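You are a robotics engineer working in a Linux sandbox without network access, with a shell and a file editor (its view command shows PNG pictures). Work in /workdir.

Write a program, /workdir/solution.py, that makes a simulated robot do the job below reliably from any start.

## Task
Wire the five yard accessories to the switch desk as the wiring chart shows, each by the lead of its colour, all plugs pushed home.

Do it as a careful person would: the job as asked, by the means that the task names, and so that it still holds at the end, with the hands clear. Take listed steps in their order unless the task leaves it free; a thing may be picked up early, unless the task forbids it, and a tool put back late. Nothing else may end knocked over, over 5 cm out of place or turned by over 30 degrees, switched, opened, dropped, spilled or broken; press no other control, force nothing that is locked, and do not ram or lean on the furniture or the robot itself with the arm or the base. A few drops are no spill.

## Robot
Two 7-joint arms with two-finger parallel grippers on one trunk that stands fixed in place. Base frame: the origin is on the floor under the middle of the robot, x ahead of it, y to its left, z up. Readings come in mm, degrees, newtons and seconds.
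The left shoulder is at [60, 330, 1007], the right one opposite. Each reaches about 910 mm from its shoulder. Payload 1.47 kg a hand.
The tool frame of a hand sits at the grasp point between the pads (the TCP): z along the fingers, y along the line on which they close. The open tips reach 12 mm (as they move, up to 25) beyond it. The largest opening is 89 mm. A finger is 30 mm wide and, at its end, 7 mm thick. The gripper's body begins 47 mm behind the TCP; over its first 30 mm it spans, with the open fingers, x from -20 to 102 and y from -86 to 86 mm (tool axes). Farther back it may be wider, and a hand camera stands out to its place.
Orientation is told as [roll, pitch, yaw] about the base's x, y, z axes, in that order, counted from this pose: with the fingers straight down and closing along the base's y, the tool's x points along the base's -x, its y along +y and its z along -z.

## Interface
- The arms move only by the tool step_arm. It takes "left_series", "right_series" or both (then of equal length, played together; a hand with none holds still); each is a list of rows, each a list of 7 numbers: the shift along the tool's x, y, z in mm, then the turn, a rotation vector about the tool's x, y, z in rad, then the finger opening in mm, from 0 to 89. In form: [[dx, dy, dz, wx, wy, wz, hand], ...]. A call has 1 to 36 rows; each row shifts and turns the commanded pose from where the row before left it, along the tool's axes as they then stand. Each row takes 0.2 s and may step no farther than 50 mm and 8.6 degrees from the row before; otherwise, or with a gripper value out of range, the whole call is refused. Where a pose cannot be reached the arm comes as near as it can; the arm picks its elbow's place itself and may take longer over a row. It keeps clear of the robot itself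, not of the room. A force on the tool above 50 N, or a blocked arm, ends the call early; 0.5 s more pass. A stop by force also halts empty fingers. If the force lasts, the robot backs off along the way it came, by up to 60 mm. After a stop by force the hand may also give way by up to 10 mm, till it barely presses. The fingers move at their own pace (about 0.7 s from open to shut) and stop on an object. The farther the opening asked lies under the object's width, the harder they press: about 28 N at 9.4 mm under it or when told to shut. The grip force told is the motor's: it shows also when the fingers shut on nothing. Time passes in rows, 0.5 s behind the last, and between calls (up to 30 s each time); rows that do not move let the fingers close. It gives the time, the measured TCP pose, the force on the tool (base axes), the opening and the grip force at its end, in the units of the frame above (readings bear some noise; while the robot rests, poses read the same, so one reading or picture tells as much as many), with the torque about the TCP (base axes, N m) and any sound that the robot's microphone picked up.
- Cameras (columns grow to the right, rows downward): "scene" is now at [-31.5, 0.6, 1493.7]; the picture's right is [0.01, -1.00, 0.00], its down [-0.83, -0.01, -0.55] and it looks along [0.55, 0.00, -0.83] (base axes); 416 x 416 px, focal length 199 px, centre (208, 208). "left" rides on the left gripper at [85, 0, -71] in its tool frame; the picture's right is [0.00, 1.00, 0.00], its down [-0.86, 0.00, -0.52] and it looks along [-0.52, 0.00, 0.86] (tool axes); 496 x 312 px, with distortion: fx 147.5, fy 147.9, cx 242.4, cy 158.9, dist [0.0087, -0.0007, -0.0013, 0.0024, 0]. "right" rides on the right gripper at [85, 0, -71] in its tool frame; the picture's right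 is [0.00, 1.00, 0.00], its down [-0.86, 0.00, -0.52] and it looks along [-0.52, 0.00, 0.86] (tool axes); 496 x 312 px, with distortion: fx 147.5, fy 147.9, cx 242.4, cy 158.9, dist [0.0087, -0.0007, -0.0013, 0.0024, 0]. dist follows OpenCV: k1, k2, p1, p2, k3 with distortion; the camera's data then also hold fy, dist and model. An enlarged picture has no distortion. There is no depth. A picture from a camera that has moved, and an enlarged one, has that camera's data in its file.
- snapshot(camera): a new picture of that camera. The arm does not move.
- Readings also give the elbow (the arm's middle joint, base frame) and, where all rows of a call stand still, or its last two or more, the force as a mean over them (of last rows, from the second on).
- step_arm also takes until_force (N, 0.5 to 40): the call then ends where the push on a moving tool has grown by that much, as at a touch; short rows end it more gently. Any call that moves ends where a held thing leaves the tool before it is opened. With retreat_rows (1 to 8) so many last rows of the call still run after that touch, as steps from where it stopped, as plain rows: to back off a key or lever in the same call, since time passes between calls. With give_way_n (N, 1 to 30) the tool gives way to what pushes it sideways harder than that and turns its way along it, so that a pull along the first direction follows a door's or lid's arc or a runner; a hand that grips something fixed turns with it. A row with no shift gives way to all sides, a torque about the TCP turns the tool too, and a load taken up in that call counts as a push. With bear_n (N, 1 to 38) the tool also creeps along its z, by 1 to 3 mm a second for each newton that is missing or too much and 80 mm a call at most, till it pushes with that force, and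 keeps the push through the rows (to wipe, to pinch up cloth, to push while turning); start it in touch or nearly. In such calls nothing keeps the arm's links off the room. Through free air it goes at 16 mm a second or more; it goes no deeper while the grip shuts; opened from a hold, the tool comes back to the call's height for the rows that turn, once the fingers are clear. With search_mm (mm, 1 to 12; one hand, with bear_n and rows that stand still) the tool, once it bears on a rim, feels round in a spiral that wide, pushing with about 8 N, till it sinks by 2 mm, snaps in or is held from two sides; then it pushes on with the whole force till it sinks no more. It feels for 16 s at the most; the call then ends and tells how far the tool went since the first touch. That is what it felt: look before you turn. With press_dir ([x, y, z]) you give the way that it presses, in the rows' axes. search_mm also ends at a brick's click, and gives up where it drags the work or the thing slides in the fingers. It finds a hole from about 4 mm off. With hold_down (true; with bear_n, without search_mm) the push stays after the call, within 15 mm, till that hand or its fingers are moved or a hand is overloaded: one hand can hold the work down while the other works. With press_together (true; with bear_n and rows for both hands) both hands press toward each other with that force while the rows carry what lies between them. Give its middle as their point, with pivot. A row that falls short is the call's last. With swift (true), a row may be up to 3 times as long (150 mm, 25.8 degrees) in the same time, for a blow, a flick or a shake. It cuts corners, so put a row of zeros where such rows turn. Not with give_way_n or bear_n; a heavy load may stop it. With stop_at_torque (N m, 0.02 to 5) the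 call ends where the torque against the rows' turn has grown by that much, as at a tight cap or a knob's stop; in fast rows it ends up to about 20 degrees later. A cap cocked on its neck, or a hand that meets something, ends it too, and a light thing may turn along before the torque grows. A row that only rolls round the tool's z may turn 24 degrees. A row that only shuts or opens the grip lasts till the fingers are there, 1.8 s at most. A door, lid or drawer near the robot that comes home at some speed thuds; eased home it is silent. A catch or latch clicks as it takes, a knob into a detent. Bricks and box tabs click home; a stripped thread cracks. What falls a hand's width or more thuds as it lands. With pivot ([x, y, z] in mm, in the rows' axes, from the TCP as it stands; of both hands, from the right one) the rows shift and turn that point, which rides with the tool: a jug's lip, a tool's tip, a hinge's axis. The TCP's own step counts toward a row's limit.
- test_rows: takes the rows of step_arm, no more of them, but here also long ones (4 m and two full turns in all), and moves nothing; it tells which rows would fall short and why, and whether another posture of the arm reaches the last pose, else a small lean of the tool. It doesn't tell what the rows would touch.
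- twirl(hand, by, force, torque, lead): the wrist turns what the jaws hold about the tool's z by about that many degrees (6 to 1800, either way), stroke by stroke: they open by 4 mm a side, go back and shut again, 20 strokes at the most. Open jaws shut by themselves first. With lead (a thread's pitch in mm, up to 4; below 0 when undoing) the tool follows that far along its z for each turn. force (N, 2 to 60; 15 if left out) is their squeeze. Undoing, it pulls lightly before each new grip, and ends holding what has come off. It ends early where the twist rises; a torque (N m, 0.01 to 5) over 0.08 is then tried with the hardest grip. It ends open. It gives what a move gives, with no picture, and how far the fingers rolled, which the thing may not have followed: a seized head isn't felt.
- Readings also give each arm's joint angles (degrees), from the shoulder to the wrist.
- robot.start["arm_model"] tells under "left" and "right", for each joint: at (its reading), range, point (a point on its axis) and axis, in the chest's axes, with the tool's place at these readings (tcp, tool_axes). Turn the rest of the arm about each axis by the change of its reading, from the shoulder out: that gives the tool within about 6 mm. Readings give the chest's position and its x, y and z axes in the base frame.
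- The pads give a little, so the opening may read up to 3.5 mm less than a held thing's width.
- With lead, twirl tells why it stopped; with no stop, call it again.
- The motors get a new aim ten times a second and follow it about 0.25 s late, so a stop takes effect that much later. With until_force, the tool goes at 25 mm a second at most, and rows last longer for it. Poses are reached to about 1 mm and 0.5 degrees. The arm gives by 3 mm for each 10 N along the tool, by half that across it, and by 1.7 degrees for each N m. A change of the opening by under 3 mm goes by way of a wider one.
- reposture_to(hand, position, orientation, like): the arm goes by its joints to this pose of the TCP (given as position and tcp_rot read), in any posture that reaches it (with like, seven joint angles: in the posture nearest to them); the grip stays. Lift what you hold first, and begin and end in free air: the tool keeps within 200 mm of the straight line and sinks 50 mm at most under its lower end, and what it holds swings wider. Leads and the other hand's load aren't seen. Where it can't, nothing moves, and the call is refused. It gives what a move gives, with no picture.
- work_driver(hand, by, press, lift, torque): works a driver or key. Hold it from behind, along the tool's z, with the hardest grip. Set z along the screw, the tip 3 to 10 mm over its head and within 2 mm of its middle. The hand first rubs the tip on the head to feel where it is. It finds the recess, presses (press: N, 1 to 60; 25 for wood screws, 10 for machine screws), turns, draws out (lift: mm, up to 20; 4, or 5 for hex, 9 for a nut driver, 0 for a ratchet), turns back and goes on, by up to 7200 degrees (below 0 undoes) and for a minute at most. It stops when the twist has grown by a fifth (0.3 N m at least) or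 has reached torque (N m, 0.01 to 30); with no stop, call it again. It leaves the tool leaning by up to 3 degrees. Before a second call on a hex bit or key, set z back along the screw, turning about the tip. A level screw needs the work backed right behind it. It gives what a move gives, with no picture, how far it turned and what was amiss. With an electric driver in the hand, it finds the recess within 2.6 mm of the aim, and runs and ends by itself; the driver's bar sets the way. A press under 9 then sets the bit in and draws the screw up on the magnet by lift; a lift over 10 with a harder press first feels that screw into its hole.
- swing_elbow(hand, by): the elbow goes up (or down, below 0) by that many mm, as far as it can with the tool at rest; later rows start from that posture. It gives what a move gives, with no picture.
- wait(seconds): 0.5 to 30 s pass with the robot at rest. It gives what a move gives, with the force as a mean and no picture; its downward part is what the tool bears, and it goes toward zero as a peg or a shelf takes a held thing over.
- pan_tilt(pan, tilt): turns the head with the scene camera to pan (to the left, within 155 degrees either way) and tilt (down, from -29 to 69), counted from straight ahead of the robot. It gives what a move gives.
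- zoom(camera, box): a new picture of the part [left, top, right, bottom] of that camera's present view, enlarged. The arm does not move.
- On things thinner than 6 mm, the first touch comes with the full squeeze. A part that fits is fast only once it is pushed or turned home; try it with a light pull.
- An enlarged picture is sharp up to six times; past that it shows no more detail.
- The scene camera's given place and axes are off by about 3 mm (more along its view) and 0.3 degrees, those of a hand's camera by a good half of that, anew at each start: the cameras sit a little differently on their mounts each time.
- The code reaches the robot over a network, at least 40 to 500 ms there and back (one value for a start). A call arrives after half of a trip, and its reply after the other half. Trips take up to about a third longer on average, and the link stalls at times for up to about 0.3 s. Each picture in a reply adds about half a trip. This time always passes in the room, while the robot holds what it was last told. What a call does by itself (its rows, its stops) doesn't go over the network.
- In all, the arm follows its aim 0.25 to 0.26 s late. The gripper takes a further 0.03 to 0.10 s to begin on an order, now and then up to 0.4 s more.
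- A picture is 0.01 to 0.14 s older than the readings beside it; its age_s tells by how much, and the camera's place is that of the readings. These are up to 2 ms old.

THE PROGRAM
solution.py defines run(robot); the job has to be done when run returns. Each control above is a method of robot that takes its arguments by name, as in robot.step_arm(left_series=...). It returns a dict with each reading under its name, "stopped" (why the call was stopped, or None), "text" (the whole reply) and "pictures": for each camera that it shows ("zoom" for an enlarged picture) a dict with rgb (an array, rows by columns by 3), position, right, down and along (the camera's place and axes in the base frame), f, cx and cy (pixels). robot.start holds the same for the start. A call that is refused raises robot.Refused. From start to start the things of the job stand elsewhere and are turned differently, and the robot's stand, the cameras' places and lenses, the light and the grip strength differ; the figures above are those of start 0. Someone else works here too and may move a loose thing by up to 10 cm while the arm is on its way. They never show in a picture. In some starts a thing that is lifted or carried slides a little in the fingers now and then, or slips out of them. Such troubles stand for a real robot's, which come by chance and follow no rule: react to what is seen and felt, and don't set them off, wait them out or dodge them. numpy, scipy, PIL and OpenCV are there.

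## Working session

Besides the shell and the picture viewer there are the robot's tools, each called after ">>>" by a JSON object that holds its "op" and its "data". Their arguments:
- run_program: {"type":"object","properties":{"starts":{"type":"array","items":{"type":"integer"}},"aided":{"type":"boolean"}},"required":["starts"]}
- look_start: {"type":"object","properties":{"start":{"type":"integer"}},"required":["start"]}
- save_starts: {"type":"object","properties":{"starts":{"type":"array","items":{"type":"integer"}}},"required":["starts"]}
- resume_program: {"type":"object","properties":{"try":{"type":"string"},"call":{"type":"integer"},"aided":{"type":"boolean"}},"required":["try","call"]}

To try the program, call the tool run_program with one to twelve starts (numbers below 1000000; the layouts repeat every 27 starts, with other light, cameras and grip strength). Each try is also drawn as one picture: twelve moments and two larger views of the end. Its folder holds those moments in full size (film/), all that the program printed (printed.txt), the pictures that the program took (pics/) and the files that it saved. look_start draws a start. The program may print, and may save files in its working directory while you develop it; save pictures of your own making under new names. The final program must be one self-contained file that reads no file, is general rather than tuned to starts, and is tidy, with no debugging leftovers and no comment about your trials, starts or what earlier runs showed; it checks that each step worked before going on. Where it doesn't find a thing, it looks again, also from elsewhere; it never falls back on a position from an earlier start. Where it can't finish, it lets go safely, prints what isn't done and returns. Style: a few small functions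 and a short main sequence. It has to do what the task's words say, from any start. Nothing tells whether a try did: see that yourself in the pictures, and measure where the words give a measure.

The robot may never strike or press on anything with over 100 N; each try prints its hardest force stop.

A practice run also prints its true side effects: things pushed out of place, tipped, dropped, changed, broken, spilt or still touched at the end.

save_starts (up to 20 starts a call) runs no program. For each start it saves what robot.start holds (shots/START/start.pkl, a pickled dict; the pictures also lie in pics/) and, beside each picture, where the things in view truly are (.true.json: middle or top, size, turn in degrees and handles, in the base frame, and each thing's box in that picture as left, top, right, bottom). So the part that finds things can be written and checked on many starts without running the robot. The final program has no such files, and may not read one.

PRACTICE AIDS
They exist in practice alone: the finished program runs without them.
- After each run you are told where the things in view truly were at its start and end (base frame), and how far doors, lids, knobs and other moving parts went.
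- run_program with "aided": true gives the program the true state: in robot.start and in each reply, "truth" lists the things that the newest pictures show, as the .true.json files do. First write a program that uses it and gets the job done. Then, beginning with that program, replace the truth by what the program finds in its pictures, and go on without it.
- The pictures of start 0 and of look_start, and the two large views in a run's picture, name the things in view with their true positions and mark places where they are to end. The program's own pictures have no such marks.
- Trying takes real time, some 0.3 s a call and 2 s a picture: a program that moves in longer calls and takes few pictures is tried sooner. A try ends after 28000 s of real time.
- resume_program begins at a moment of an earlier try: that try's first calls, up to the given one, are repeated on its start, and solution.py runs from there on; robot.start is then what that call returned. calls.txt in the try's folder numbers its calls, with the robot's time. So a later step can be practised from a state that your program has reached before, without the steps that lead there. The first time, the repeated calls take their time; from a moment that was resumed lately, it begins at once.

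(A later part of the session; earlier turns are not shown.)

>>> {"op": "run_program", "data": {"starts": [1086,1087,1088,1089,1090,1112]}}

```text
start 1086: the program ran to its end; ended at 663 s after 357 calls; force stops 0; side effects: none; picture: runs/051_start1086/film.png
truly, at the start (base frame, mm): red lead middle [519.0, -98.0, 743.0]; red plug middle [594.0, -13.0, 746.0], turned 126.0 degrees; red plug middle [625.0, -55.0, 746.0], turned 126.0 degrees; yellow lead middle [415.0, 94.0, 743.0]; yellow plug middle [490.0, 180.0, 746.0], turned 126.0 degrees; yellow plug middle [520.0, 138.0, 746.0], turned 126.0 degrees; green lead middle [616.0, -120.0, 743.0]; green plug middle [709.0, -54.0, 746.0], turned 112.0 degrees; green plug middle [729.0, -102.0, 746.0], turned 112.0 degrees; blue lead middle [430.0, -7.0, 743.0]; blue plug middle [511.0, 72.0, 746.0], turned 121.0 degrees; blue plug middle [538.0, 28.0, 746.0], turned 121.0 degrees; white lead middle [270.0, 88.0, 742.0]; white plug middle [355.0, 164.0, 746.0], turned 118.0 degrees; white plug middle [380.0, 118.0, 746.0], turned 118.0 degrees; door lever middle [361.0, 519.0, 1021.0], turned to -0.0 degrees (shut 0.0, open 40.0)
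truly, at the end (base frame, mm): red lead middle [548.0, 21.0, 754.0]; red plug middle [535.0, 168.0, 768.0], turned 135.0 degrees; red plug middle [696.0, 7.0, 768.0], turned 135.0 degrees; yellow lead middle [426.0, 131.0, 753.0]; yellow plug middle [439.0, 265.0, 768.0], turned 135.0 degrees; yellow plug middle [562.0, 142.0, 768.0], turned 135.0 degrees; green lead middle [594.0, -29.0, 753.0]; green plug middle [589.0, 115.0, 768.0], turned 136.0 degrees; blue lead middle [476.0, 84.0, 753.0]; blue plug middle [481.0, 222.0, 768.0], turned 135.0 degrees; blue plug middle [615.0, 88.0, 768.0], turned 135.0 degrees; white lead middle [641.0, -80.0, 753.0]; white plug middle [642.0, 61.0, 768.0], turned 135.0 degrees; white plug middle [781.0, -78.0, 768.0], turned 136.0 degrees; door lever middle [361.0, 519.0, 1021.0], turned to -0.0 degrees (shut 0.0, open 40.0); door middle [157.0, 723.0, 999.0], turned to 0.0 degrees (shut 0.0, open 100.0)
truly, parts that move: door lever turns from 0 (shut) to 40 (open) degrees: -0 at the start, -0 to -0 on the way, -0 at the end; door turns from 0 (shut) to 100 (open) degrees: 0 at the start, 0 to 0 on the way, 0 at the end
All five leads are wired and pushed home.

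start 1087: the program ran to its end; ended at 910 s after 443 calls; force stops 0; side effects: none; picture: runs/051_start1087/film.png
truly, at the start (base frame, mm): red lead middle [588.0, -74.0, 743.0]; red plug middle [635.0, 29.0, 746.0], turned 143.0 degrees; red plug middle [677.0, -3.0, 746.0], turned 143.0 degrees; yellow lead middle [426.0, 3.0, 744.0]; yellow plug middle [431.0, 116.0, 746.0], turned 162.0 degrees; yellow plug middle [482.0, 102.0, 746.0], turned 164.0 degrees; green lead middle [527.0, -123.0, 744.0]; green plug middle [622.0, -50.0, 746.0], turned 116.0 degrees; green plug middle [632.0, -100.0, 747.0], turned 120.0 degrees; blue lead middle [499.0, 30.0, 743.0]; blue plug middle [562.0, 124.0, 746.0], turned 133.0 degrees; blue plug middle [598.0, 86.0, 746.0], turned 133.0 degrees; white lead middle [426.0, 90.0, 743.0]; white plug middle [459.0, 199.0, 746.0], turned 150.0 degrees; white plug middle [504.0, 172.0, 746.0], turned 150.0 degrees; door lever middle [361.0, 519.0, 1021.0], turned to -0.0 degrees (shut 0.0, open 40.0)
truly, at the end (base frame, mm): red lead middle [548.0, 20.0, 755.0]; red plug middle [535.0, 168.0, 768.0], turned 135.0 degrees; red plug middle [696.0, 7.0, 768.0], turned 135.0 degrees; yellow lead middle [426.0, 132.0, 752.0]; yellow plug middle [438.0, 265.0, 768.0], turned 134.0 degrees; yellow plug middle [562.0, 142.0, 768.0], turned 135.0 degrees; green lead middle [592.0, -27.0, 754.0]; green plug middle [588.0, 115.0, 768.0], turned 135.0 degrees; green plug middle [738.0, -35.0, 768.0], turned 135.0 degrees; blue lead middle [477.0, 83.0, 753.0]; blue plug middle [481.0, 222.0, 768.0], turned 135.0 degrees; blue plug middle [615.0, 88.0, 768.0], turned 135.0 degrees; white lead middle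 [639.0, -78.0, 754.0]; white plug middle [642.0, 61.0, 768.0], turned 135.0 degrees; white plug middle [781.0, -78.0, 767.0], turned 135.0 degrees; door lever middle [361.0, 519.0, 1021.0], turned to -0.0 degrees (shut 0.0, open 40.0)
truly, parts that move: door lever turns from 0 (shut) to 40 (open) degrees: -0 at the start, -0 to -0 on the way, -0 at the end
All five leads are wired and pushed home.

start 1088: the program ran to its end; ended at 742 s after 369 calls; force stops 0; side effects: none; picture: runs/051_start1088/film.png
truly, at the start (base frame, mm): red lead middle [541.0, -156.0, 743.0]; red plug middle [589.0, -52.0, 746.0], turned 142.0 degrees; red plug middle [630.0, -85.0, 746.0], turned 142.0 degrees; yellow lead middle [442.0, 80.0, 743.0]; yellow plug middle [508.0, 172.0, 746.0], turned 132.0 degrees; yellow plug middle [543.0, 133.0, 746.0], turned 132.0 degrees; green lead middle [671.0, -269.0, 743.0]; green plug middle [658.0, -156.0, 746.0], turned 173.0 degrees; green plug middle [709.0, -162.0, 746.0], turned 173.0 degrees; blue lead middle [499.0, -13.0, 743.0]; blue plug middle [555.0, 86.0, 746.0], turned 137.0 degrees; blue plug middle [593.0, 50.0, 746.0], turned 137.0 degrees; white lead middle [372.0, 31.0, 743.0]; white plug middle [418.0, 135.0, 746.0], turned 142.0 degrees; white plug middle [460.0, 104.0, 746.0], turned 141.0 degrees; door lever middle [361.0, 519.0, 1021.0], turned to -0.0 degrees (shut 0.0, open 40.0)
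truly, at the end (base frame, mm): red lead middle [549.0, 20.0, 754.0]; red plug middle [535.0, 168.0, 768.0], turned 135.0 degrees; red plug middle [696.0, 7.0, 768.0], turned 135.0 degrees; yellow lead middle [428.0, 130.0, 752.0]; yellow plug middle [439.0, 265.0, 768.0], turned 135.0 degrees; yellow plug middle [562.0, 142.0, 768.0], turned 135.0 degrees; green lead middle [593.0, -29.0, 754.0]; green plug middle [589.0, 115.0, 768.0], turned 135.0 degrees; green plug middle [738.0, -35.0, 768.0], turned 135.0 degrees; blue lead middle [477.0, 83.0, 753.0]; blue plug middle [481.0, 222.0, 768.0], turned 135.0 degrees; blue plug middle [615.0, 88.0, 768.0], turned 135.0 degrees; white lead middle [641.0, -80.0, 753.0]; white plug middle [642.0, 61.0, 768.0], turned 135.0 degrees; white plug middle [781.0, -78.0, 768.0], turned 135.0 degrees; door lever middle [361.0, 519.0, 1021.0], turned to -0.0 degrees (shut 0.0, open 40.0)
truly, parts that move: door lever turns from 0 (shut) to 40 (open) degrees: -0 at the start, -0 to -0 on the way, -0 at the end
All five leads are wired and pushed home.

start 1089: the program ran to its end; ended at 1125 s after 487 calls; force stops 0; side effects: none; picture: runs/051_start1089/film.png
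truly, at the start (base frame, mm): red lead middle [564.0, -97.0, 743.0]; red plug middle [615.0, 4.0, 746.0], turned 140.0 degrees; red plug middle [655.0, -29.0, 746.0], turned 140.0 degrees; yellow lead middle [417.0, 85.0, 743.0]; yellow plug middle [504.0, 158.0, 746.0], turned 122.0 degrees; yellow plug middle [528.0, 113.0, 746.0], turned 117.0 degrees; green lead middle [532.0, -195.0, 742.0]; green plug middle [587.0, -95.0, 747.0], turned 138.0 degrees; green plug middle [625.0, -131.0, 746.0], turned 137.0 degrees; blue lead middle [483.0, -40.0, 743.0]; blue plug middle [545.0, 55.0, 746.0], turned 134.0 degrees; blue plug middle [581.0, 18.0, 746.0], turned 134.0 degrees; white lead middle [370.0, 105.0, 743.0]; white plug middle [386.0, 217.0, 746.0], turned 158.0 degrees; white plug middle [435.0, 200.0, 746.0], turned 156.0 degrees; door lever middle [361.0, 519.0, 1021.0], turned to -0.0 degrees (shut 0.0, open 40.0)
truly, at the end (base frame, mm): red lead middle [550.0, 19.0, 754.0]; red plug middle [535.0, 168.0, 768.0], turned 135.0 degrees; red plug middle [696.0, 7.0, 768.0], turned 135.0 degrees; yellow lead middle [428.0, 130.0, 752.0]; yellow plug middle [439.0, 265.0, 768.0], turned 135.0 degrees; yellow plug middle [562.0, 142.0, 768.0], turned 135.0 degrees; green lead middle [594.0, -30.0, 753.0]; green plug middle [589.0, 115.0, 768.0], turned 135.0 degrees; green plug middle [738.0, -35.0, 767.0], turned 135.0 degrees; blue lead middle [476.0, 85.0, 753.0]; blue plug middle [481.0, 222.0, 768.0], turned 135.0 degrees; blue plug middle [615.0, 88.0, 768.0], turned 135.0 degrees; white lead middle [637.0, -75.0, 756.0]; white plug middle [781.0, -78.0, 768.0], turned -45.0 degrees; white plug middle [642.0, 61.0, 768.0], turned -44.0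 degrees; door lever middle [361.0, 519.0, 1021.0], turned to -0.0 degrees (shut 0.0, open 40.0)
truly, parts that move: door lever turns from 0 (shut) to 40 (open) degrees: -0 at the start, -0 to -0 on the way, -0 at the end
All five leads are wired and pushed home.

start 1090: the program ran to its end; ended at 623 s after 363 calls; force stops 0; side effects: none; picture: runs/051_start1090/film.png
truly, at the start (base frame, mm): red lead middle [545.0, -150.0, 743.0]; red plug middle [578.0, -41.0, 746.0], turned 150.0 degrees; red plug middle [623.0, -68.0, 746.0], turned 150.0 degrees; yellow lead middle [446.0, 76.0, 743.0]; yellow plug middle [509.0, 171.0, 746.0], turned 133.0 degrees; yellow plug middle [545.0, 133.0, 746.0], turned 133.0 degrees; green lead middle [690.0, -178.0, 743.0]; green plug middle [740.0, -76.0, 746.0], turned 140.0 degrees; green plug middle [780.0, -109.0, 746.0], turned 140.0 degrees; blue lead middle [542.0, -12.0, 743.0]; blue plug middle [638.0, 43.0, 746.0], turned 113.0 degrees; blue plug middle [658.0, -5.0, 746.0], turned 113.0 degrees; white lead middle [283.0, 129.0, 743.0]; white plug middle [380.0, 188.0, 746.0], turned 108.0 degrees; white plug middle [396.0, 139.0, 746.0], turned 108.0 degrees; door lever middle [361.0, 519.0, 1021.0], turned to -0.0 degrees (shut 0.0, open 40.0)
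truly, at the end (base frame, mm): red lead middle [549.0, 20.0, 754.0]; red plug middle [535.0, 168.0, 768.0], turned 135.0 degrees; red plug middle [696.0, 7.0, 768.0], turned 135.0 degrees; yellow lead middle [428.0, 129.0, 752.0]; yellow plug middle [439.0, 265.0, 768.0], turned 135.0 degrees; yellow plug middle [562.0, 142.0, 768.0], turned 135.0 degrees; green lead middle [594.0, -29.0, 754.0]; green plug middle [589.0, 115.0, 768.0], turned 135.0 degrees; blue lead middle [473.0, 88.0, 753.0]; blue plug middle [481.0, 222.0, 768.0], turned 135.0 degrees; blue plug middle [615.0, 88.0, 768.0], turned 135.0 degrees; white lead middle [641.0, -80.0, 753.0]; white plug middle [642.0, 61.0, 768.0], turned 136.0 degrees; white plug middle [781.0, -78.0, 768.0], turned 136.0 degrees; door lever middle [361.0, 519.0, 1021.0], turned to -0.0 degrees (shut 0.0, open 40.0); door middle [157.0, 723.0, 999.0], turned to 0.0 degrees (shut 0.0, open 100.0)
truly, parts that move: door lever turns from 0 (shut) to 40 (open) degrees: -0 at the start, -0 to -0 on the way, -0 at the end; door turns from 0 (shut) to 100 (open) degrees: 0 at the start, 0 to 0 on the way, 0 at the end
All five leads are wired and pushed home.

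start 1112: the program ran to its end; ended at 833 s after 464 calls; force stops 0; side effects: none; picture: runs/051_start1112/film.png
truly, at the start (base frame, mm): red lead middle [467.0, -120.0, 742.0]; red plug middle [505.0, -13.0, 746.0], turned 147.0 degrees; red plug middle [549.0, -41.0, 746.0], turned 147.0 degrees; yellow lead middle [434.0, 74.0, 743.0]; yellow plug middle [497.0, 169.0, 746.0], turned 133.0 degrees; yellow plug middle [533.0, 131.0, 746.0], turned 133.0 degrees; green lead middle [633.0, -219.0, 743.0]; green plug middle [676.0, -113.0, 746.0], turned 144.0 degrees; green plug middle [719.0, -143.0, 746.0], turned 144.0 degrees; blue lead middle [566.0, -49.0, 743.0]; blue plug middle [628.0, 46.0, 746.0], turned 133.0 degrees; blue plug middle [664.0, 8.0, 746.0], turned 133.0 degrees; white lead middle [287.0, 104.0, 743.0]; white plug middle [355.0, 195.0, 746.0], turned 130.0 degrees; white plug middle [389.0, 155.0, 746.0], turned 130.0 degrees; door lever middle [361.0, 519.0, 1021.0], turned to -0.0 degrees (shut 0.0, open 40.0)
truly, at the end (base frame, mm): red lead middle [550.0, 20.0, 754.0]; red plug middle [535.0, 168.0, 768.0], turned 135.0 degrees; red plug middle [696.0, 7.0, 768.0], turned 135.0 degrees; yellow lead middle [427.0, 130.0, 753.0]; yellow plug middle [438.0, 265.0, 768.0], turned 135.0 degrees; yellow plug middle [562.0, 142.0, 768.0], turned 135.0 degrees; green lead middle [593.0, -28.0, 754.0]; green plug middle [588.0, 115.0, 768.0], turned 135.0 degrees; green plug middle [738.0, -35.0, 768.0], turned 135.0 degrees; blue lead middle [479.0, 81.0, 755.0]; blue plug middle [481.0, 222.0, 768.0], turned 135.0 degrees; blue plug middle [615.0, 88.0, 768.0], turned 135.0 degrees; white lead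 middle [641.0, -80.0, 753.0]; white plug middle [642.0, 61.0, 768.0], turned 135.0 degrees; white plug middle [781.0, -78.0, 768.0], turned 135.0 degrees; door lever middle [361.0, 519.0, 1021.0], turned to -0.0 degrees (shut 0.0, open 40.0)
truly, parts that move: door lever turns from 0 (shut) to 40 (open) degrees: -0 at the start, -0 to -0 on the way, -0 at the end
All five leads are wired and pushed home.
```

```bash
cd /workdir && cat dev/last.py; python3 dev/last.py 051
```

```text
# last.py run-prefix... : for each try, the end inspection pictures nearest to LAMP, desk socket 3 and BELL
import glob,json,sys,cv2,numpy as np
rows=[]
for d in sorted(sum((glob.glob(f'/workdir/runs/{a}*') for a in sys.argv[1:]),[])):
    fs=sorted(glob.glob(d+'/pics/*zoom.json'),key=lambda f:int(f.split('/')[-1].split('_')[0])); J=[json.load(open(f)) for f in fs]
    k=max(i for i,j in enumerate(J) if j['position'][2]>1400); fs,J=fs[k+1:][-10:],J[k+1:][-10:]
    o=np.argsort([j['position'][1] for j in J]); row=[]
    for i in (o[1],o[5],o[8]):
        im=cv2.resize(cv2.imread(fs[i][:-5]+'.png')[50:260,30:466],(212,102),interpolation=cv2.INTER_AREA); cv2.putText(im,d.split('start')[-1],(2,10),0,.4,(0,255,255),1); row.append(im)
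    rows.append(np.hstack(row))
rows+=[rows[0]*0]*(len(rows)%2)
cv2.imwrite('/workdir/dev/m2.png',np.vstack([np.hstack(rows[i:i+2]) for i in range(0,len(rows),2)]))
```

View /workdir/dev/m2.png

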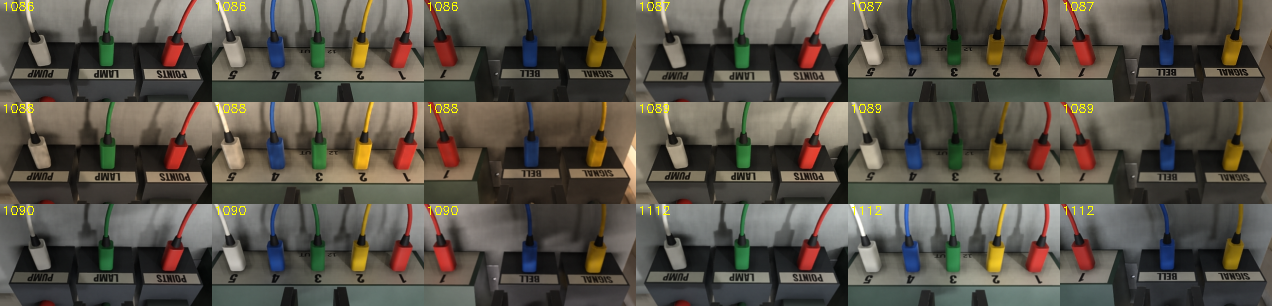

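>>> {"op": "run_program", "data": {"starts": [1092,1093,1095,1097,1098,1100,1109]}}

```text
start 1092: the program ran to its end; ended at 709 s after 342 calls; force stops 0; side effects: none; picture: runs/052_start1092/film.png
truly, at the start (base frame, mm): red lead middle [603.0, -56.0, 743.0]; red plug middle [643.0, 53.0, 746.0], turned 148.0 degrees; red plug middle [683.0, 20.0, 746.0], turned 145.0 degrees; yellow lead middle [410.0, 185.0, 743.0]; yellow plug middle [492.0, 264.0, 746.0], turned 120.0 degrees; yellow plug middle [518.0, 219.0, 746.0], turned 124.0 degrees; green lead middle [643.0, -111.0, 743.0]; green plug middle [736.0, -45.0, 746.0], turned 114.0 degrees; green plug middle [756.0, -92.0, 746.0], turned 112.0 degrees; blue lead middle [473.0, 99.0, 743.0]; blue plug middle [541.0, 191.0, 746.0], turned 130.0 degrees; blue plug middle [574.0, 151.0, 746.0], turned 130.0 degrees; white lead middle [375.0, 177.0, 744.0]; white plug middle [387.0, 287.0, 746.0], turned 153.0 degrees; white plug middle [439.0, 275.0, 747.0], turned 159.0 degrees; door lever middle [361.0, 589.0, 1021.0], turned to -0.0 degrees (shut 0.0, open 40.0)
truly, at the end (base frame, mm): red lead middle [553.0, 108.0, 755.0]; red plug middle [535.0, 239.0, 768.0], turned 135.0 degrees; red plug middle [696.0, 78.0, 768.0], turned 134.0 degrees; yellow lead middle [426.0, 202.0, 752.0]; yellow plug middle [439.0, 335.0, 768.0], turned 135.0 degrees; yellow plug middle [562.0, 212.0, 768.0], turned 135.0 degrees; green lead middle [597.0, 50.0, 754.0]; green plug middle [589.0, 185.0, 768.0], turned 135.0 degrees; green plug middle [738.0, 35.0, 768.0], turned 135.0 degrees; blue lead middle [477.0, 154.0, 751.0]; blue plug middle [481.0, 293.0, 768.0], turned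 135.0 degrees; blue plug middle [615.0, 158.0, 768.0], turned 135.0 degrees; white lead middle [642.0, -9.0, 753.0]; white plug middle [642.0, 132.0, 768.0], turned 135.0 degrees; white plug middle [781.0, -7.0, 768.0], turned 136.0 degrees; door lever middle [361.0, 589.0, 1021.0], turned to -0.0 degrees (shut 0.0, open 40.0)
truly, parts that move: door lever turns from 0 (shut) to 40 (open) degrees: -0 at the start, -0 to -0 on the way, -0 at the end
All five leads are wired and pushed home.

start 1093: the program ran to its end; ended at 635 s after 348 calls; force stops 0; side effects: none; picture: runs/052_start1093/film.png
truly, at the start (base frame, mm): red lead middle [602.0, -95.0, 743.0]; red plug middle [647.0, 10.0, 746.0], turned 144.0 degrees; red plug middle [688.0, -22.0, 746.0], turned 144.0 degrees; yellow lead middle [402.0, 11.0, 743.0]; yellow plug middle [459.0, 110.0, 746.0], turned 137.0 degrees; yellow plug middle [497.0, 74.0, 746.0], turned 137.0 degrees; green lead middle [593.0, -176.0, 743.0]; green plug middle [686.0, -110.0, 747.0], turned 111.0 degrees; green plug middle [706.0, -158.0, 746.0], turned 112.0 degrees; blue lead middle [486.0, 20.0, 743.0]; blue plug middle [555.0, 116.0, 746.0], turned 118.0 degrees; blue plug middle [579.0, 70.0, 746.0], turned 118.0 degrees; white lead middle [329.0, 116.0, 743.0]; white plug middle [392.0, 211.0, 746.0], turned 133.0 degrees; white plug middle [428.0, 173.0, 746.0], turned 133.0 degrees; door lever middle [361.0, 519.0, 1021.0], turned to -0.0 degrees (shut 0.0, open 40.0)
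truly, at the end (base frame, mm): red lead middle [549.0, 20.0, 755.0]; red plug middle [535.0, 168.0, 768.0], turned 135.0 degrees; red plug middle [696.0, 7.0, 768.0], turned 135.0 degrees; yellow lead middle [426.0, 131.0, 752.0]; yellow plug middle [438.0, 265.0, 768.0], turned 135.0 degrees; yellow plug middle [562.0, 142.0, 768.0], turned 135.0 degrees; green lead middle [594.0, -29.0, 753.0]; green plug middle [588.0, 115.0, 769.0], turned 135.0 degrees; green plug middle [738.0, -35.0, 768.0], turned 135.0 degrees; blue lead middle [487.0, 77.0, 753.0]; blue plug middle [481.0, 222.0, 768.0], turned 135.0 degrees; blue plug middle [615.0, 88.0, 768.0], turned 135.0 degrees; white lead middle [641.0, -79.0, 753.0]; white plug middle [642.0, 61.0, 768.0], turned 135.0 degrees; white plug middle [781.0, -78.0, 768.0], turned 136.0 degrees; door lever middle [361.0, 519.0, 1021.0], turned to -0.0 degrees (shut 0.0, open 40.0)
truly, parts that move: door lever turns from 0 (shut) to 40 (open) degrees: -0 at the start, -0 to -0 on the way, -0 at the end
All five leads are wired and pushed home.

start 1095: the program ran to its end; ended at 1003 s after 496 calls; force stops 0; side effects: none; picture: runs/052_start1095/film.png
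truly, at the start (base frame, mm): red lead middle [601.0, -86.0, 743.0]; red plug middle [666.0, 7.0, 746.0], turned 132.0 degrees; red plug middle [701.0, -32.0, 746.0], turned 132.0 degrees; yellow lead middle [391.0, 46.0, 743.0]; yellow plug middle [443.0, 147.0, 746.0], turned 139.0 degrees; yellow plug middle [483.0, 113.0, 746.0], turned 139.0 degrees; green lead middle [605.0, -234.0, 742.0]; green plug middle [645.0, -127.0, 746.0], turned 146.0 degrees; green plug middle [688.0, -156.0, 746.0], turned 146.0 degrees; blue lead middle [473.0, -44.0, 743.0]; blue plug middle [550.0, 39.0, 746.0], turned 124.0 degrees; blue plug middle [579.0, -4.0, 746.0], turned 124.0 degrees; white lead middle [348.0, 168.0, 743.0]; white plug middle [421.0, 255.0, 746.0], turned 127.0 degrees; white plug middle [452.0, 214.0, 746.0], turned 127.0 degrees; door lever middle [361.0, 519.0, 1021.0], turned to -0.0 degrees (shut 0.0, open 40.0)
truly, at the end (base frame, mm): red lead middle [547.0, 22.0, 754.0]; red plug middle [535.0, 168.0, 768.0], turned 135.0 degrees; red plug middle [696.0, 7.0, 768.0], turned 135.0 degrees; yellow lead middle [428.0, 130.0, 752.0]; yellow plug middle [439.0, 265.0, 768.0], turned 135.0 degrees; yellow plug middle [562.0, 142.0, 768.0], turned 135.0 degrees; green lead middle [594.0, -29.0, 754.0]; green plug middle [588.0, 115.0, 768.0], turned 135.0 degrees; green plug middle [738.0, -35.0, 768.0], turned 135.0 degrees; blue lead middle [476.0, 84.0, 753.0]; blue plug middle [481.0, 222.0, 768.0], turned 135.0 degrees; blue plug middle [615.0, 88.0, 768.0], turned 135.0 degrees; white lead middle [640.0, -79.0, 753.0]; white plug middle [642.0, 61.0, 768.0], turned 135.0 degrees; white plug middle [781.0, -78.0, 768.0], turned 135.0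 degrees; door lever middle [361.0, 519.0, 1021.0], turned to -0.0 degrees (shut 0.0, open 40.0)
truly, parts that move: door lever turns from 0 (shut) to 40 (open) degrees: -0 at the start, -0 to -0 on the way, -0 at the end
All five leads are wired and pushed home.

start 1097: the program ran to its end; ended at 1041 s after 489 calls; force stops 0; side effects: none; picture: runs/052_start1097/film.png
truly, at the start (base frame, mm): red lead middle [581.0, -116.0, 743.0]; red plug middle [614.0, -7.0, 746.0], turned 150.0 degrees; red plug middle [659.0, -33.0, 746.0], turned 150.0 degrees; yellow lead middle [365.0, 40.0, 743.0]; yellow plug middle [461.0, 103.0, 746.0], turned 109.0 degrees; yellow plug middle [477.0, 54.0, 746.0], turned 107.0 degrees; green lead middle [598.0, -240.0, 742.0]; green plug middle [644.0, -136.0, 746.0], turned 143.0 degrees; green plug middle [686.0, -168.0, 746.0], turned 143.0 degrees; blue lead middle [482.0, -52.0, 743.0]; blue plug middle [539.0, 47.0, 746.0], turned 137.0 degrees; blue plug middle [577.0, 11.0, 746.0], turned 137.0 degrees; white lead middle [368.0, 148.0, 743.0]; white plug middle [422.0, 240.0, 746.0], turned 139.0 degrees; white plug middle [463.0, 217.0, 746.0], turned 128.0 degrees; door lever middle [361.0, 519.0, 1021.0], turned to -0.0 degrees (shut 0.0, open 40.0)
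truly, at the end (base frame, mm): red lead middle [548.0, 21.0, 754.0]; red plug middle [535.0, 169.0, 768.0], turned 135.0 degrees; red plug middle [696.0, 7.0, 768.0], turned 135.0 degrees; yellow lead middle [428.0, 130.0, 752.0]; yellow plug middle [439.0, 265.0, 768.0], turned 135.0 degrees; yellow plug middle [562.0, 142.0, 768.0], turned 135.0 degrees; green lead middle [593.0, -29.0, 754.0]; green plug middle [588.0, 115.0, 768.0], turned 135.0 degrees; green plug middle [738.0, -35.0, 768.0], turned 135.0 degrees; blue lead middle [476.0, 85.0, 753.0]; blue plug middle [481.0, 222.0, 768.0], turned 135.0 degrees; blue plug middle [615.0, 88.0, 768.0], turned 135.0 degrees; white lead middle [641.0, -79.0, 754.0]; white plug middle [642.0, 61.0, 768.0], turned 135.0 degrees; white plug middle [781.0, -78.0, 768.0], turned 136.0 degrees; door lever middle [361.0, 519.0, 1021.0], turned to -0.0 degrees (shut 0.0, open 40.0)
truly, parts that move: door lever turns from 0 (shut) to 40 (open) degrees: -0 at the start, -0 to -0 on the way, -0 at the end
All five leads are wired and pushed home.

start 1098: the program ran to its end; ended at 770 s after 393 calls; force stops 0; side effects: none; picture: runs/052_start1098/film.png
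truly, at the start (base frame, mm): red lead middle [526.0, -97.0, 744.0]; red plug middle [628.0, -37.0, 747.0], turned 114.0 degrees; red plug middle [635.0, -89.0, 746.0], turned 106.0 degrees; yellow lead middle [431.0, 8.0, 743.0]; yellow plug middle [435.0, 122.0, 746.0], turned 165.0 degrees; yellow plug middle [485.0, 109.0, 746.0], turned 165.0 degrees; green lead middle [735.0, -236.0, 743.0]; green plug middle [732.0, -122.0, 746.0], turned 168.0 degrees; green plug middle [783.0, -133.0, 746.0], turned 168.0 degrees; blue lead middle [516.0, -65.0, 743.0]; blue plug middle [567.0, 36.0, 746.0], turned 139.0 degrees; blue plug middle [607.0, 4.0, 746.0], turned 140.0 degrees; white lead middle [391.0, 99.0, 743.0]; white plug middle [400.0, 211.0, 746.0], turned 166.0 degrees; white plug middle [450.0, 198.0, 746.0], turned 166.0 degrees; door lever middle [361.0, 519.0, 1021.0], turned to -0.0 degrees (shut 0.0, open 40.0)
truly, at the end (base frame, mm): red lead middle [547.0, 22.0, 754.0]; red plug middle [535.0, 168.0, 768.0], turned 135.0 degrees; red plug middle [696.0, 7.0, 768.0], turned 135.0 degrees; yellow lead middle [428.0, 130.0, 752.0]; yellow plug middle [439.0, 265.0, 768.0], turned 135.0 degrees; yellow plug middle [562.0, 142.0, 768.0], turned 135.0 degrees; green lead middle [594.0, -29.0, 754.0]; green plug middle [589.0, 115.0, 768.0], turned 136.0 degrees; blue lead middle [476.0, 84.0, 753.0]; blue plug middle [481.0, 222.0, 768.0], turned 135.0 degrees; blue plug middle [615.0, 88.0, 768.0], turned 135.0 degrees; white lead middle [639.0, -77.0, 754.0]; white plug middle [642.0, 61.0, 768.0], turned 135.0 degrees; white plug middle [781.0, -78.0, 768.0], turned 136.0 degrees; door lever middle [361.0, 519.0, 1021.0], turned to -0.0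 degrees (shut 0.0, open 40.0); door middle [157.0, 723.0, 999.0], turned to 0.0 degrees (shut 0.0, open 100.0)
truly, parts that move: door lever turns from 0 (shut) to 40 (open) degrees: -0 at the start, -0 to -0 on the way, -0 at the end; door turns from 0 (shut) to 100 (open) degrees: 0 at the start, 0 to 0 on the way, 0 at the end
All five leads are wired and pushed home.

start 1100: the program ran to its end; ended at 1095 s after 482 calls; force stops 0; side effects: none; picture: runs/052_start1100/film.png
truly, at the start (base frame, mm): red lead middle [290.0, -342.0, 743.0]; red plug middle [403.0, -356.0, 746.0], turned 70.0 degrees; red plug middle [385.0, -405.0, 746.0], turned 70.0 degrees; yellow lead middle [338.0, -128.0, 743.0]; yellow plug middle [454.0, -108.0, 746.0], turned 76.0 degrees; yellow plug middle [441.0, -159.0, 746.0], turned 76.0 degrees; green lead middle [300.0, -510.0, 743.0]; green plug middle [409.0, -475.0, 746.0], turned 94.0 degrees; green plug middle [413.0, -527.0, 746.0], turned 94.0 degrees; blue lead middle [378.0, -313.0, 743.0]; blue plug middle [485.0, -312.0, 746.0], turned 89.0 degrees; blue plug middle [484.0, -364.0, 746.0], turned 89.0 degrees; white lead middle [273.0, -73.0, 743.0]; white plug middle [379.0, -33.0, 746.0], turned 97.0 degrees; white plug middle [386.0, -84.0, 746.0], turned 97.0 degrees; door lever middle [622.0, 212.0, 1021.0], turned to -0.0 degrees (shut 0.0, open 40.0)
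truly, at the end (base frame, mm): red lead middle [402.0, -272.0, 753.0]; red plug middle [497.0, -159.0, 768.0], turned 90.0 degrees; red plug middle [497.0, -387.0, 768.0], turned 90.0 degrees; yellow lead middle [395.0, -118.0, 753.0]; yellow plug middle [497.0, -23.0, 768.0], turned 90.0 degrees; yellow plug middle [497.0, -197.0, 768.0], turned 90.0 degrees; green lead middle [400.0, -340.0, 753.0]; green plug middle [497.0, -235.0, 768.0], turned 90.0 degrees; green plug middle [497.0, -447.0, 768.0], turned 90.0 degrees; blue lead middle [398.0, -169.0, 754.0]; blue plug middle [497.0, -83.0, 768.0], turned 90.0 degrees; blue plug middle [497.0, -273.0, 768.0], turned 90.0 degrees; white lead middle [397.0, -410.0, 753.0]; white plug middle [497.0, -311.0, 768.0], turned 90.0 degrees; white plug middle [497.0, -507.0, 768.0], turned 90.0 degrees
truly, parts that move: door lever turns from 0 (shut) to 40 (open) degrees: -0 at the start, -0 to -0 on the way, -0 at the end
All five leads are wired and pushed home.

start 1109: the program ran to its end; ended at 708 s after 350 calls; force stops 0; side effects: none; picture: runs/052_start1109/film.png
truly, at the start (base frame, mm): red lead middle [576.0, -101.0, 743.0]; red plug middle [646.0, -12.0, 746.0], turned 129.0 degrees; red plug middle [679.0, -52.0, 746.0], turned 129.0 degrees; yellow lead middle [416.0, 44.0, 743.0]; yellow plug middle [484.0, 135.0, 746.0], turned 130.0 degrees; yellow plug middle [517.0, 95.0, 746.0], turned 130.0 degrees; green lead middle [677.0, -241.0, 743.0]; green plug middle [699.0, -129.0, 746.0], turned 156.0 degrees; green plug middle [747.0, -151.0, 746.0], turned 156.0 degrees; blue lead middle [506.0, -62.0, 743.0]; blue plug middle [564.0, 36.0, 746.0], turned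 137.0 degrees; blue plug middle [601.0, 0.0, 746.0], turned 137.0 degrees; white lead middle [333.0, 37.0, 742.0]; white plug middle [412.0, 119.0, 746.0], turned 123.0 degrees; white plug middle [440.0, 75.0, 746.0], turned 124.0 degrees; door lever middle [361.0, 519.0, 1021.0], turned to -0.0 degrees (shut 0.0, open 40.0)
truly, at the end (base frame, mm): red lead middle [547.0, 22.0, 753.0]; red plug middle [535.0, 168.0, 768.0], turned 135.0 degrees; red plug middle [696.0, 7.0, 768.0], turned 135.0 degrees; yellow lead middle [428.0, 130.0, 752.0]; yellow plug middle [438.0, 265.0, 768.0], turned 135.0 degrees; yellow plug middle [562.0, 142.0, 768.0], turned 135.0 degrees; green lead middle [594.0, -29.0, 753.0]; green plug middle [588.0, 115.0, 768.0], turned 135.0 degrees; green plug middle [738.0, -35.0, 768.0], turned 135.0 degrees; blue lead middle [476.0, 84.0, 753.0]; blue plug middle [481.0, 222.0, 768.0], turned 135.0 degrees; blue plug middle [615.0, 88.0, 768.0], turned 135.0 degrees; white lead middle [641.0, -80.0, 753.0]; white plug middle [642.0, 61.0, 768.0], turned 135.0 degrees; white plug middle [781.0, -78.0, 768.0], turned 135.0 degrees; door lever middle [361.0, 519.0, 1021.0], turned to -0.0 degrees (shut 0.0, open 40.0)
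truly, parts that move: door lever turns from 0 (shut) to 40 (open) degrees: -0 at the start, -0 to -0 on the way, -0 at the end
All five leads are wired and pushed home.
```

```bash
cd /workdir && cat dev/seq.py; head -n 5 runs/051_start1089/calls.txt | cut -c1-250; for s in 1086 1087 1088 1089 1090 1112; do echo $s; grep -ci "pop" runs/051_start$s/calls.txt; grep -c "wait" runs/051_start$s/calls.txt; grep -c "search_mm" runs/051_start$s/calls.txt; done
```

```text
import glob,json,sys
o=[]
for f in sorted(glob.glob(f'/workdir/runs/{sys.argv[1]}/pics/*zoom.json'),key=lambda f:int(f.split('/')[-1].split('_')[0])):
    j=json.load(open(f)); o.append(f.split('/')[-1].split('_')[0]+('S' if j['position'][2]>1400 else 'h'))
print(' '.join(o))
1 3.1 s step_arm
2 4.4 s reposture_to
3 7.2 s step_arm
4 8.7 s reposture_to
5 10.1 s pan_tilt
1086
0
1
0
1087
0
1
0
1088
0
1
0
1089
0
1
0
1090
0
1
0
1112
0
1
0
```

```bash
cd /workdir && python3 dev/last.py 052; for s in 051_start1086 051_start1087 051_start1089 052_start1095 052_start1097 051_start1112; do python3 dev/seq.py $s; done
```

```text
012h 017h 022h 030h 037h 042h 044S 045S 047S 048S 049S 050S 055h 061h 084S 085S 090h 110h 113S 114S 119h 139h 143S 144S 149h 166h 169S 170S 175h 192h 196S 197S 201h 217h 220S 221S 226h 242h 245S 246S 251h 266h 269S 270S 276h 292h 297S 298S 306h 322h 326S 327S 349h 365h 371h 373h 375h 378h 380h 382h 388h 390h 392h 400h
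012h 017h 022h 030h 036h 041h 044S 045S 046S 047S 048S 052h 057h 062h 067h 070S 074h 080h 101S 102S 106h 110h 115h 119h 125h 141h 146S 147S 151h 155h 159h 164h 170h 185h 188S 189S 193h 197h 201h 206h 212h 230h 233S 234S 237h 242h 246h 250h 257h 270h 274S 275S 278h 282h 286h 290h 296h 310h 313S 314S 318h 335h 338S 339S 344h 359h 363S 364S 371h 384h 388S 389S 398h 412h 416S 417S 439h 451h 458h 460h 462h 464h 466h 468h 470h 475h 477h 484h
012h 017h 022h 030h 037h 042h 044S 046S 047S 048S 049S 053h 058h 064h 069h 071S 075h 081h 101S 102S 106h 110h 115h 119h 126h 141h 145S 146S 149h 154h 158h 163h 169h 183h 186S 187S 191h 195h 199h 204h 210h 223h 226S 227S 230h 235h 239h 243h 249h 265h 268S 269S 272h 276h 281h 285h 291h 303h 306S 307S 311h 315h 319h 323h 329h 345h 349S 350S 353h 357h 361h 365h 374h 388h 392S 393S 397h 401h 405h 409h 415h 429h 433S 434S 443h 458h 462S 463S 485h 500h 506h 509h 511h 513h 515h 517h 519h 524h 526h 533h
010h 015h 020h 028h 034h 039h 042S 043S 044S 045S 046S 050h 055h 060h 065h 068S 072h 078h 098S 099S 103h 107h 112h 116h 122h 140h 143S 144S 148h 152h 157h 161h 167h 184h 187S 188S 192h 196h 200h 205h 211h 229h 233S 234S 237h 242h 246h 250h 256h 272h 275S 276S 279h 284h 289h 293h 299h 315h 318S 319S 323h 327h 331h 335h 341h 357h 361S 362S 366h 370h 374h 378h 388h 402h 406S 407S 418h 432h 436S 437S 446h 461h 465S 466S 488h 505h 512h 514h 516h 518h 520h 525h 527h 529h 536h 538h
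010h 015h 020h 028h 035h 040h 042S 043S 044S 046S 047S 051h 056h 061h 066h 068S 072h 078h 099S 100S 104h 108h 113h 117h 123h 141h 144S 145S 149h 153h 158h 162h 169h 188h 191S 192S 196h 200h 204h 209h 215h 229h 232S 233S 236h 241h 245h 249h 255h 269h 273S 274S 277h 281h 286h 290h 296h 311h 314S 315S 319h 323h 327h 331h 337h 351h 355S 356S 360h 364h 368h 372h 382h 396h 400S 401S 412h 428h 433S 434S 442h 457h 461S 462S 484h 498h 505h 507h 509h 511h 513h 515h 520h 522h 529h 531h
012h 017h 022h 030h 036h 041h 044S 045S 046S 047S 048S 049S 054h 060h 083S 084S 089h 104h 108S 109S 114h 129h 133S 134S 139h 153h 158S 159S 163h 180h 184S 185S 190h 205h 210S 211S 214h 218h 223h 227h 233h 235h 237h 240S 244h 249h 265h 275h 277h 287h 289h 300h 302h 313h 315h 326h 329S 330S 335h 348h 352S 353S 361h 375h 379S 380S 390h 404h 408S 409S 418h 435h 439S 440S 461h 476h 482h 484h 486h 488h 490h 493h 498h 500h 507h 509h
```

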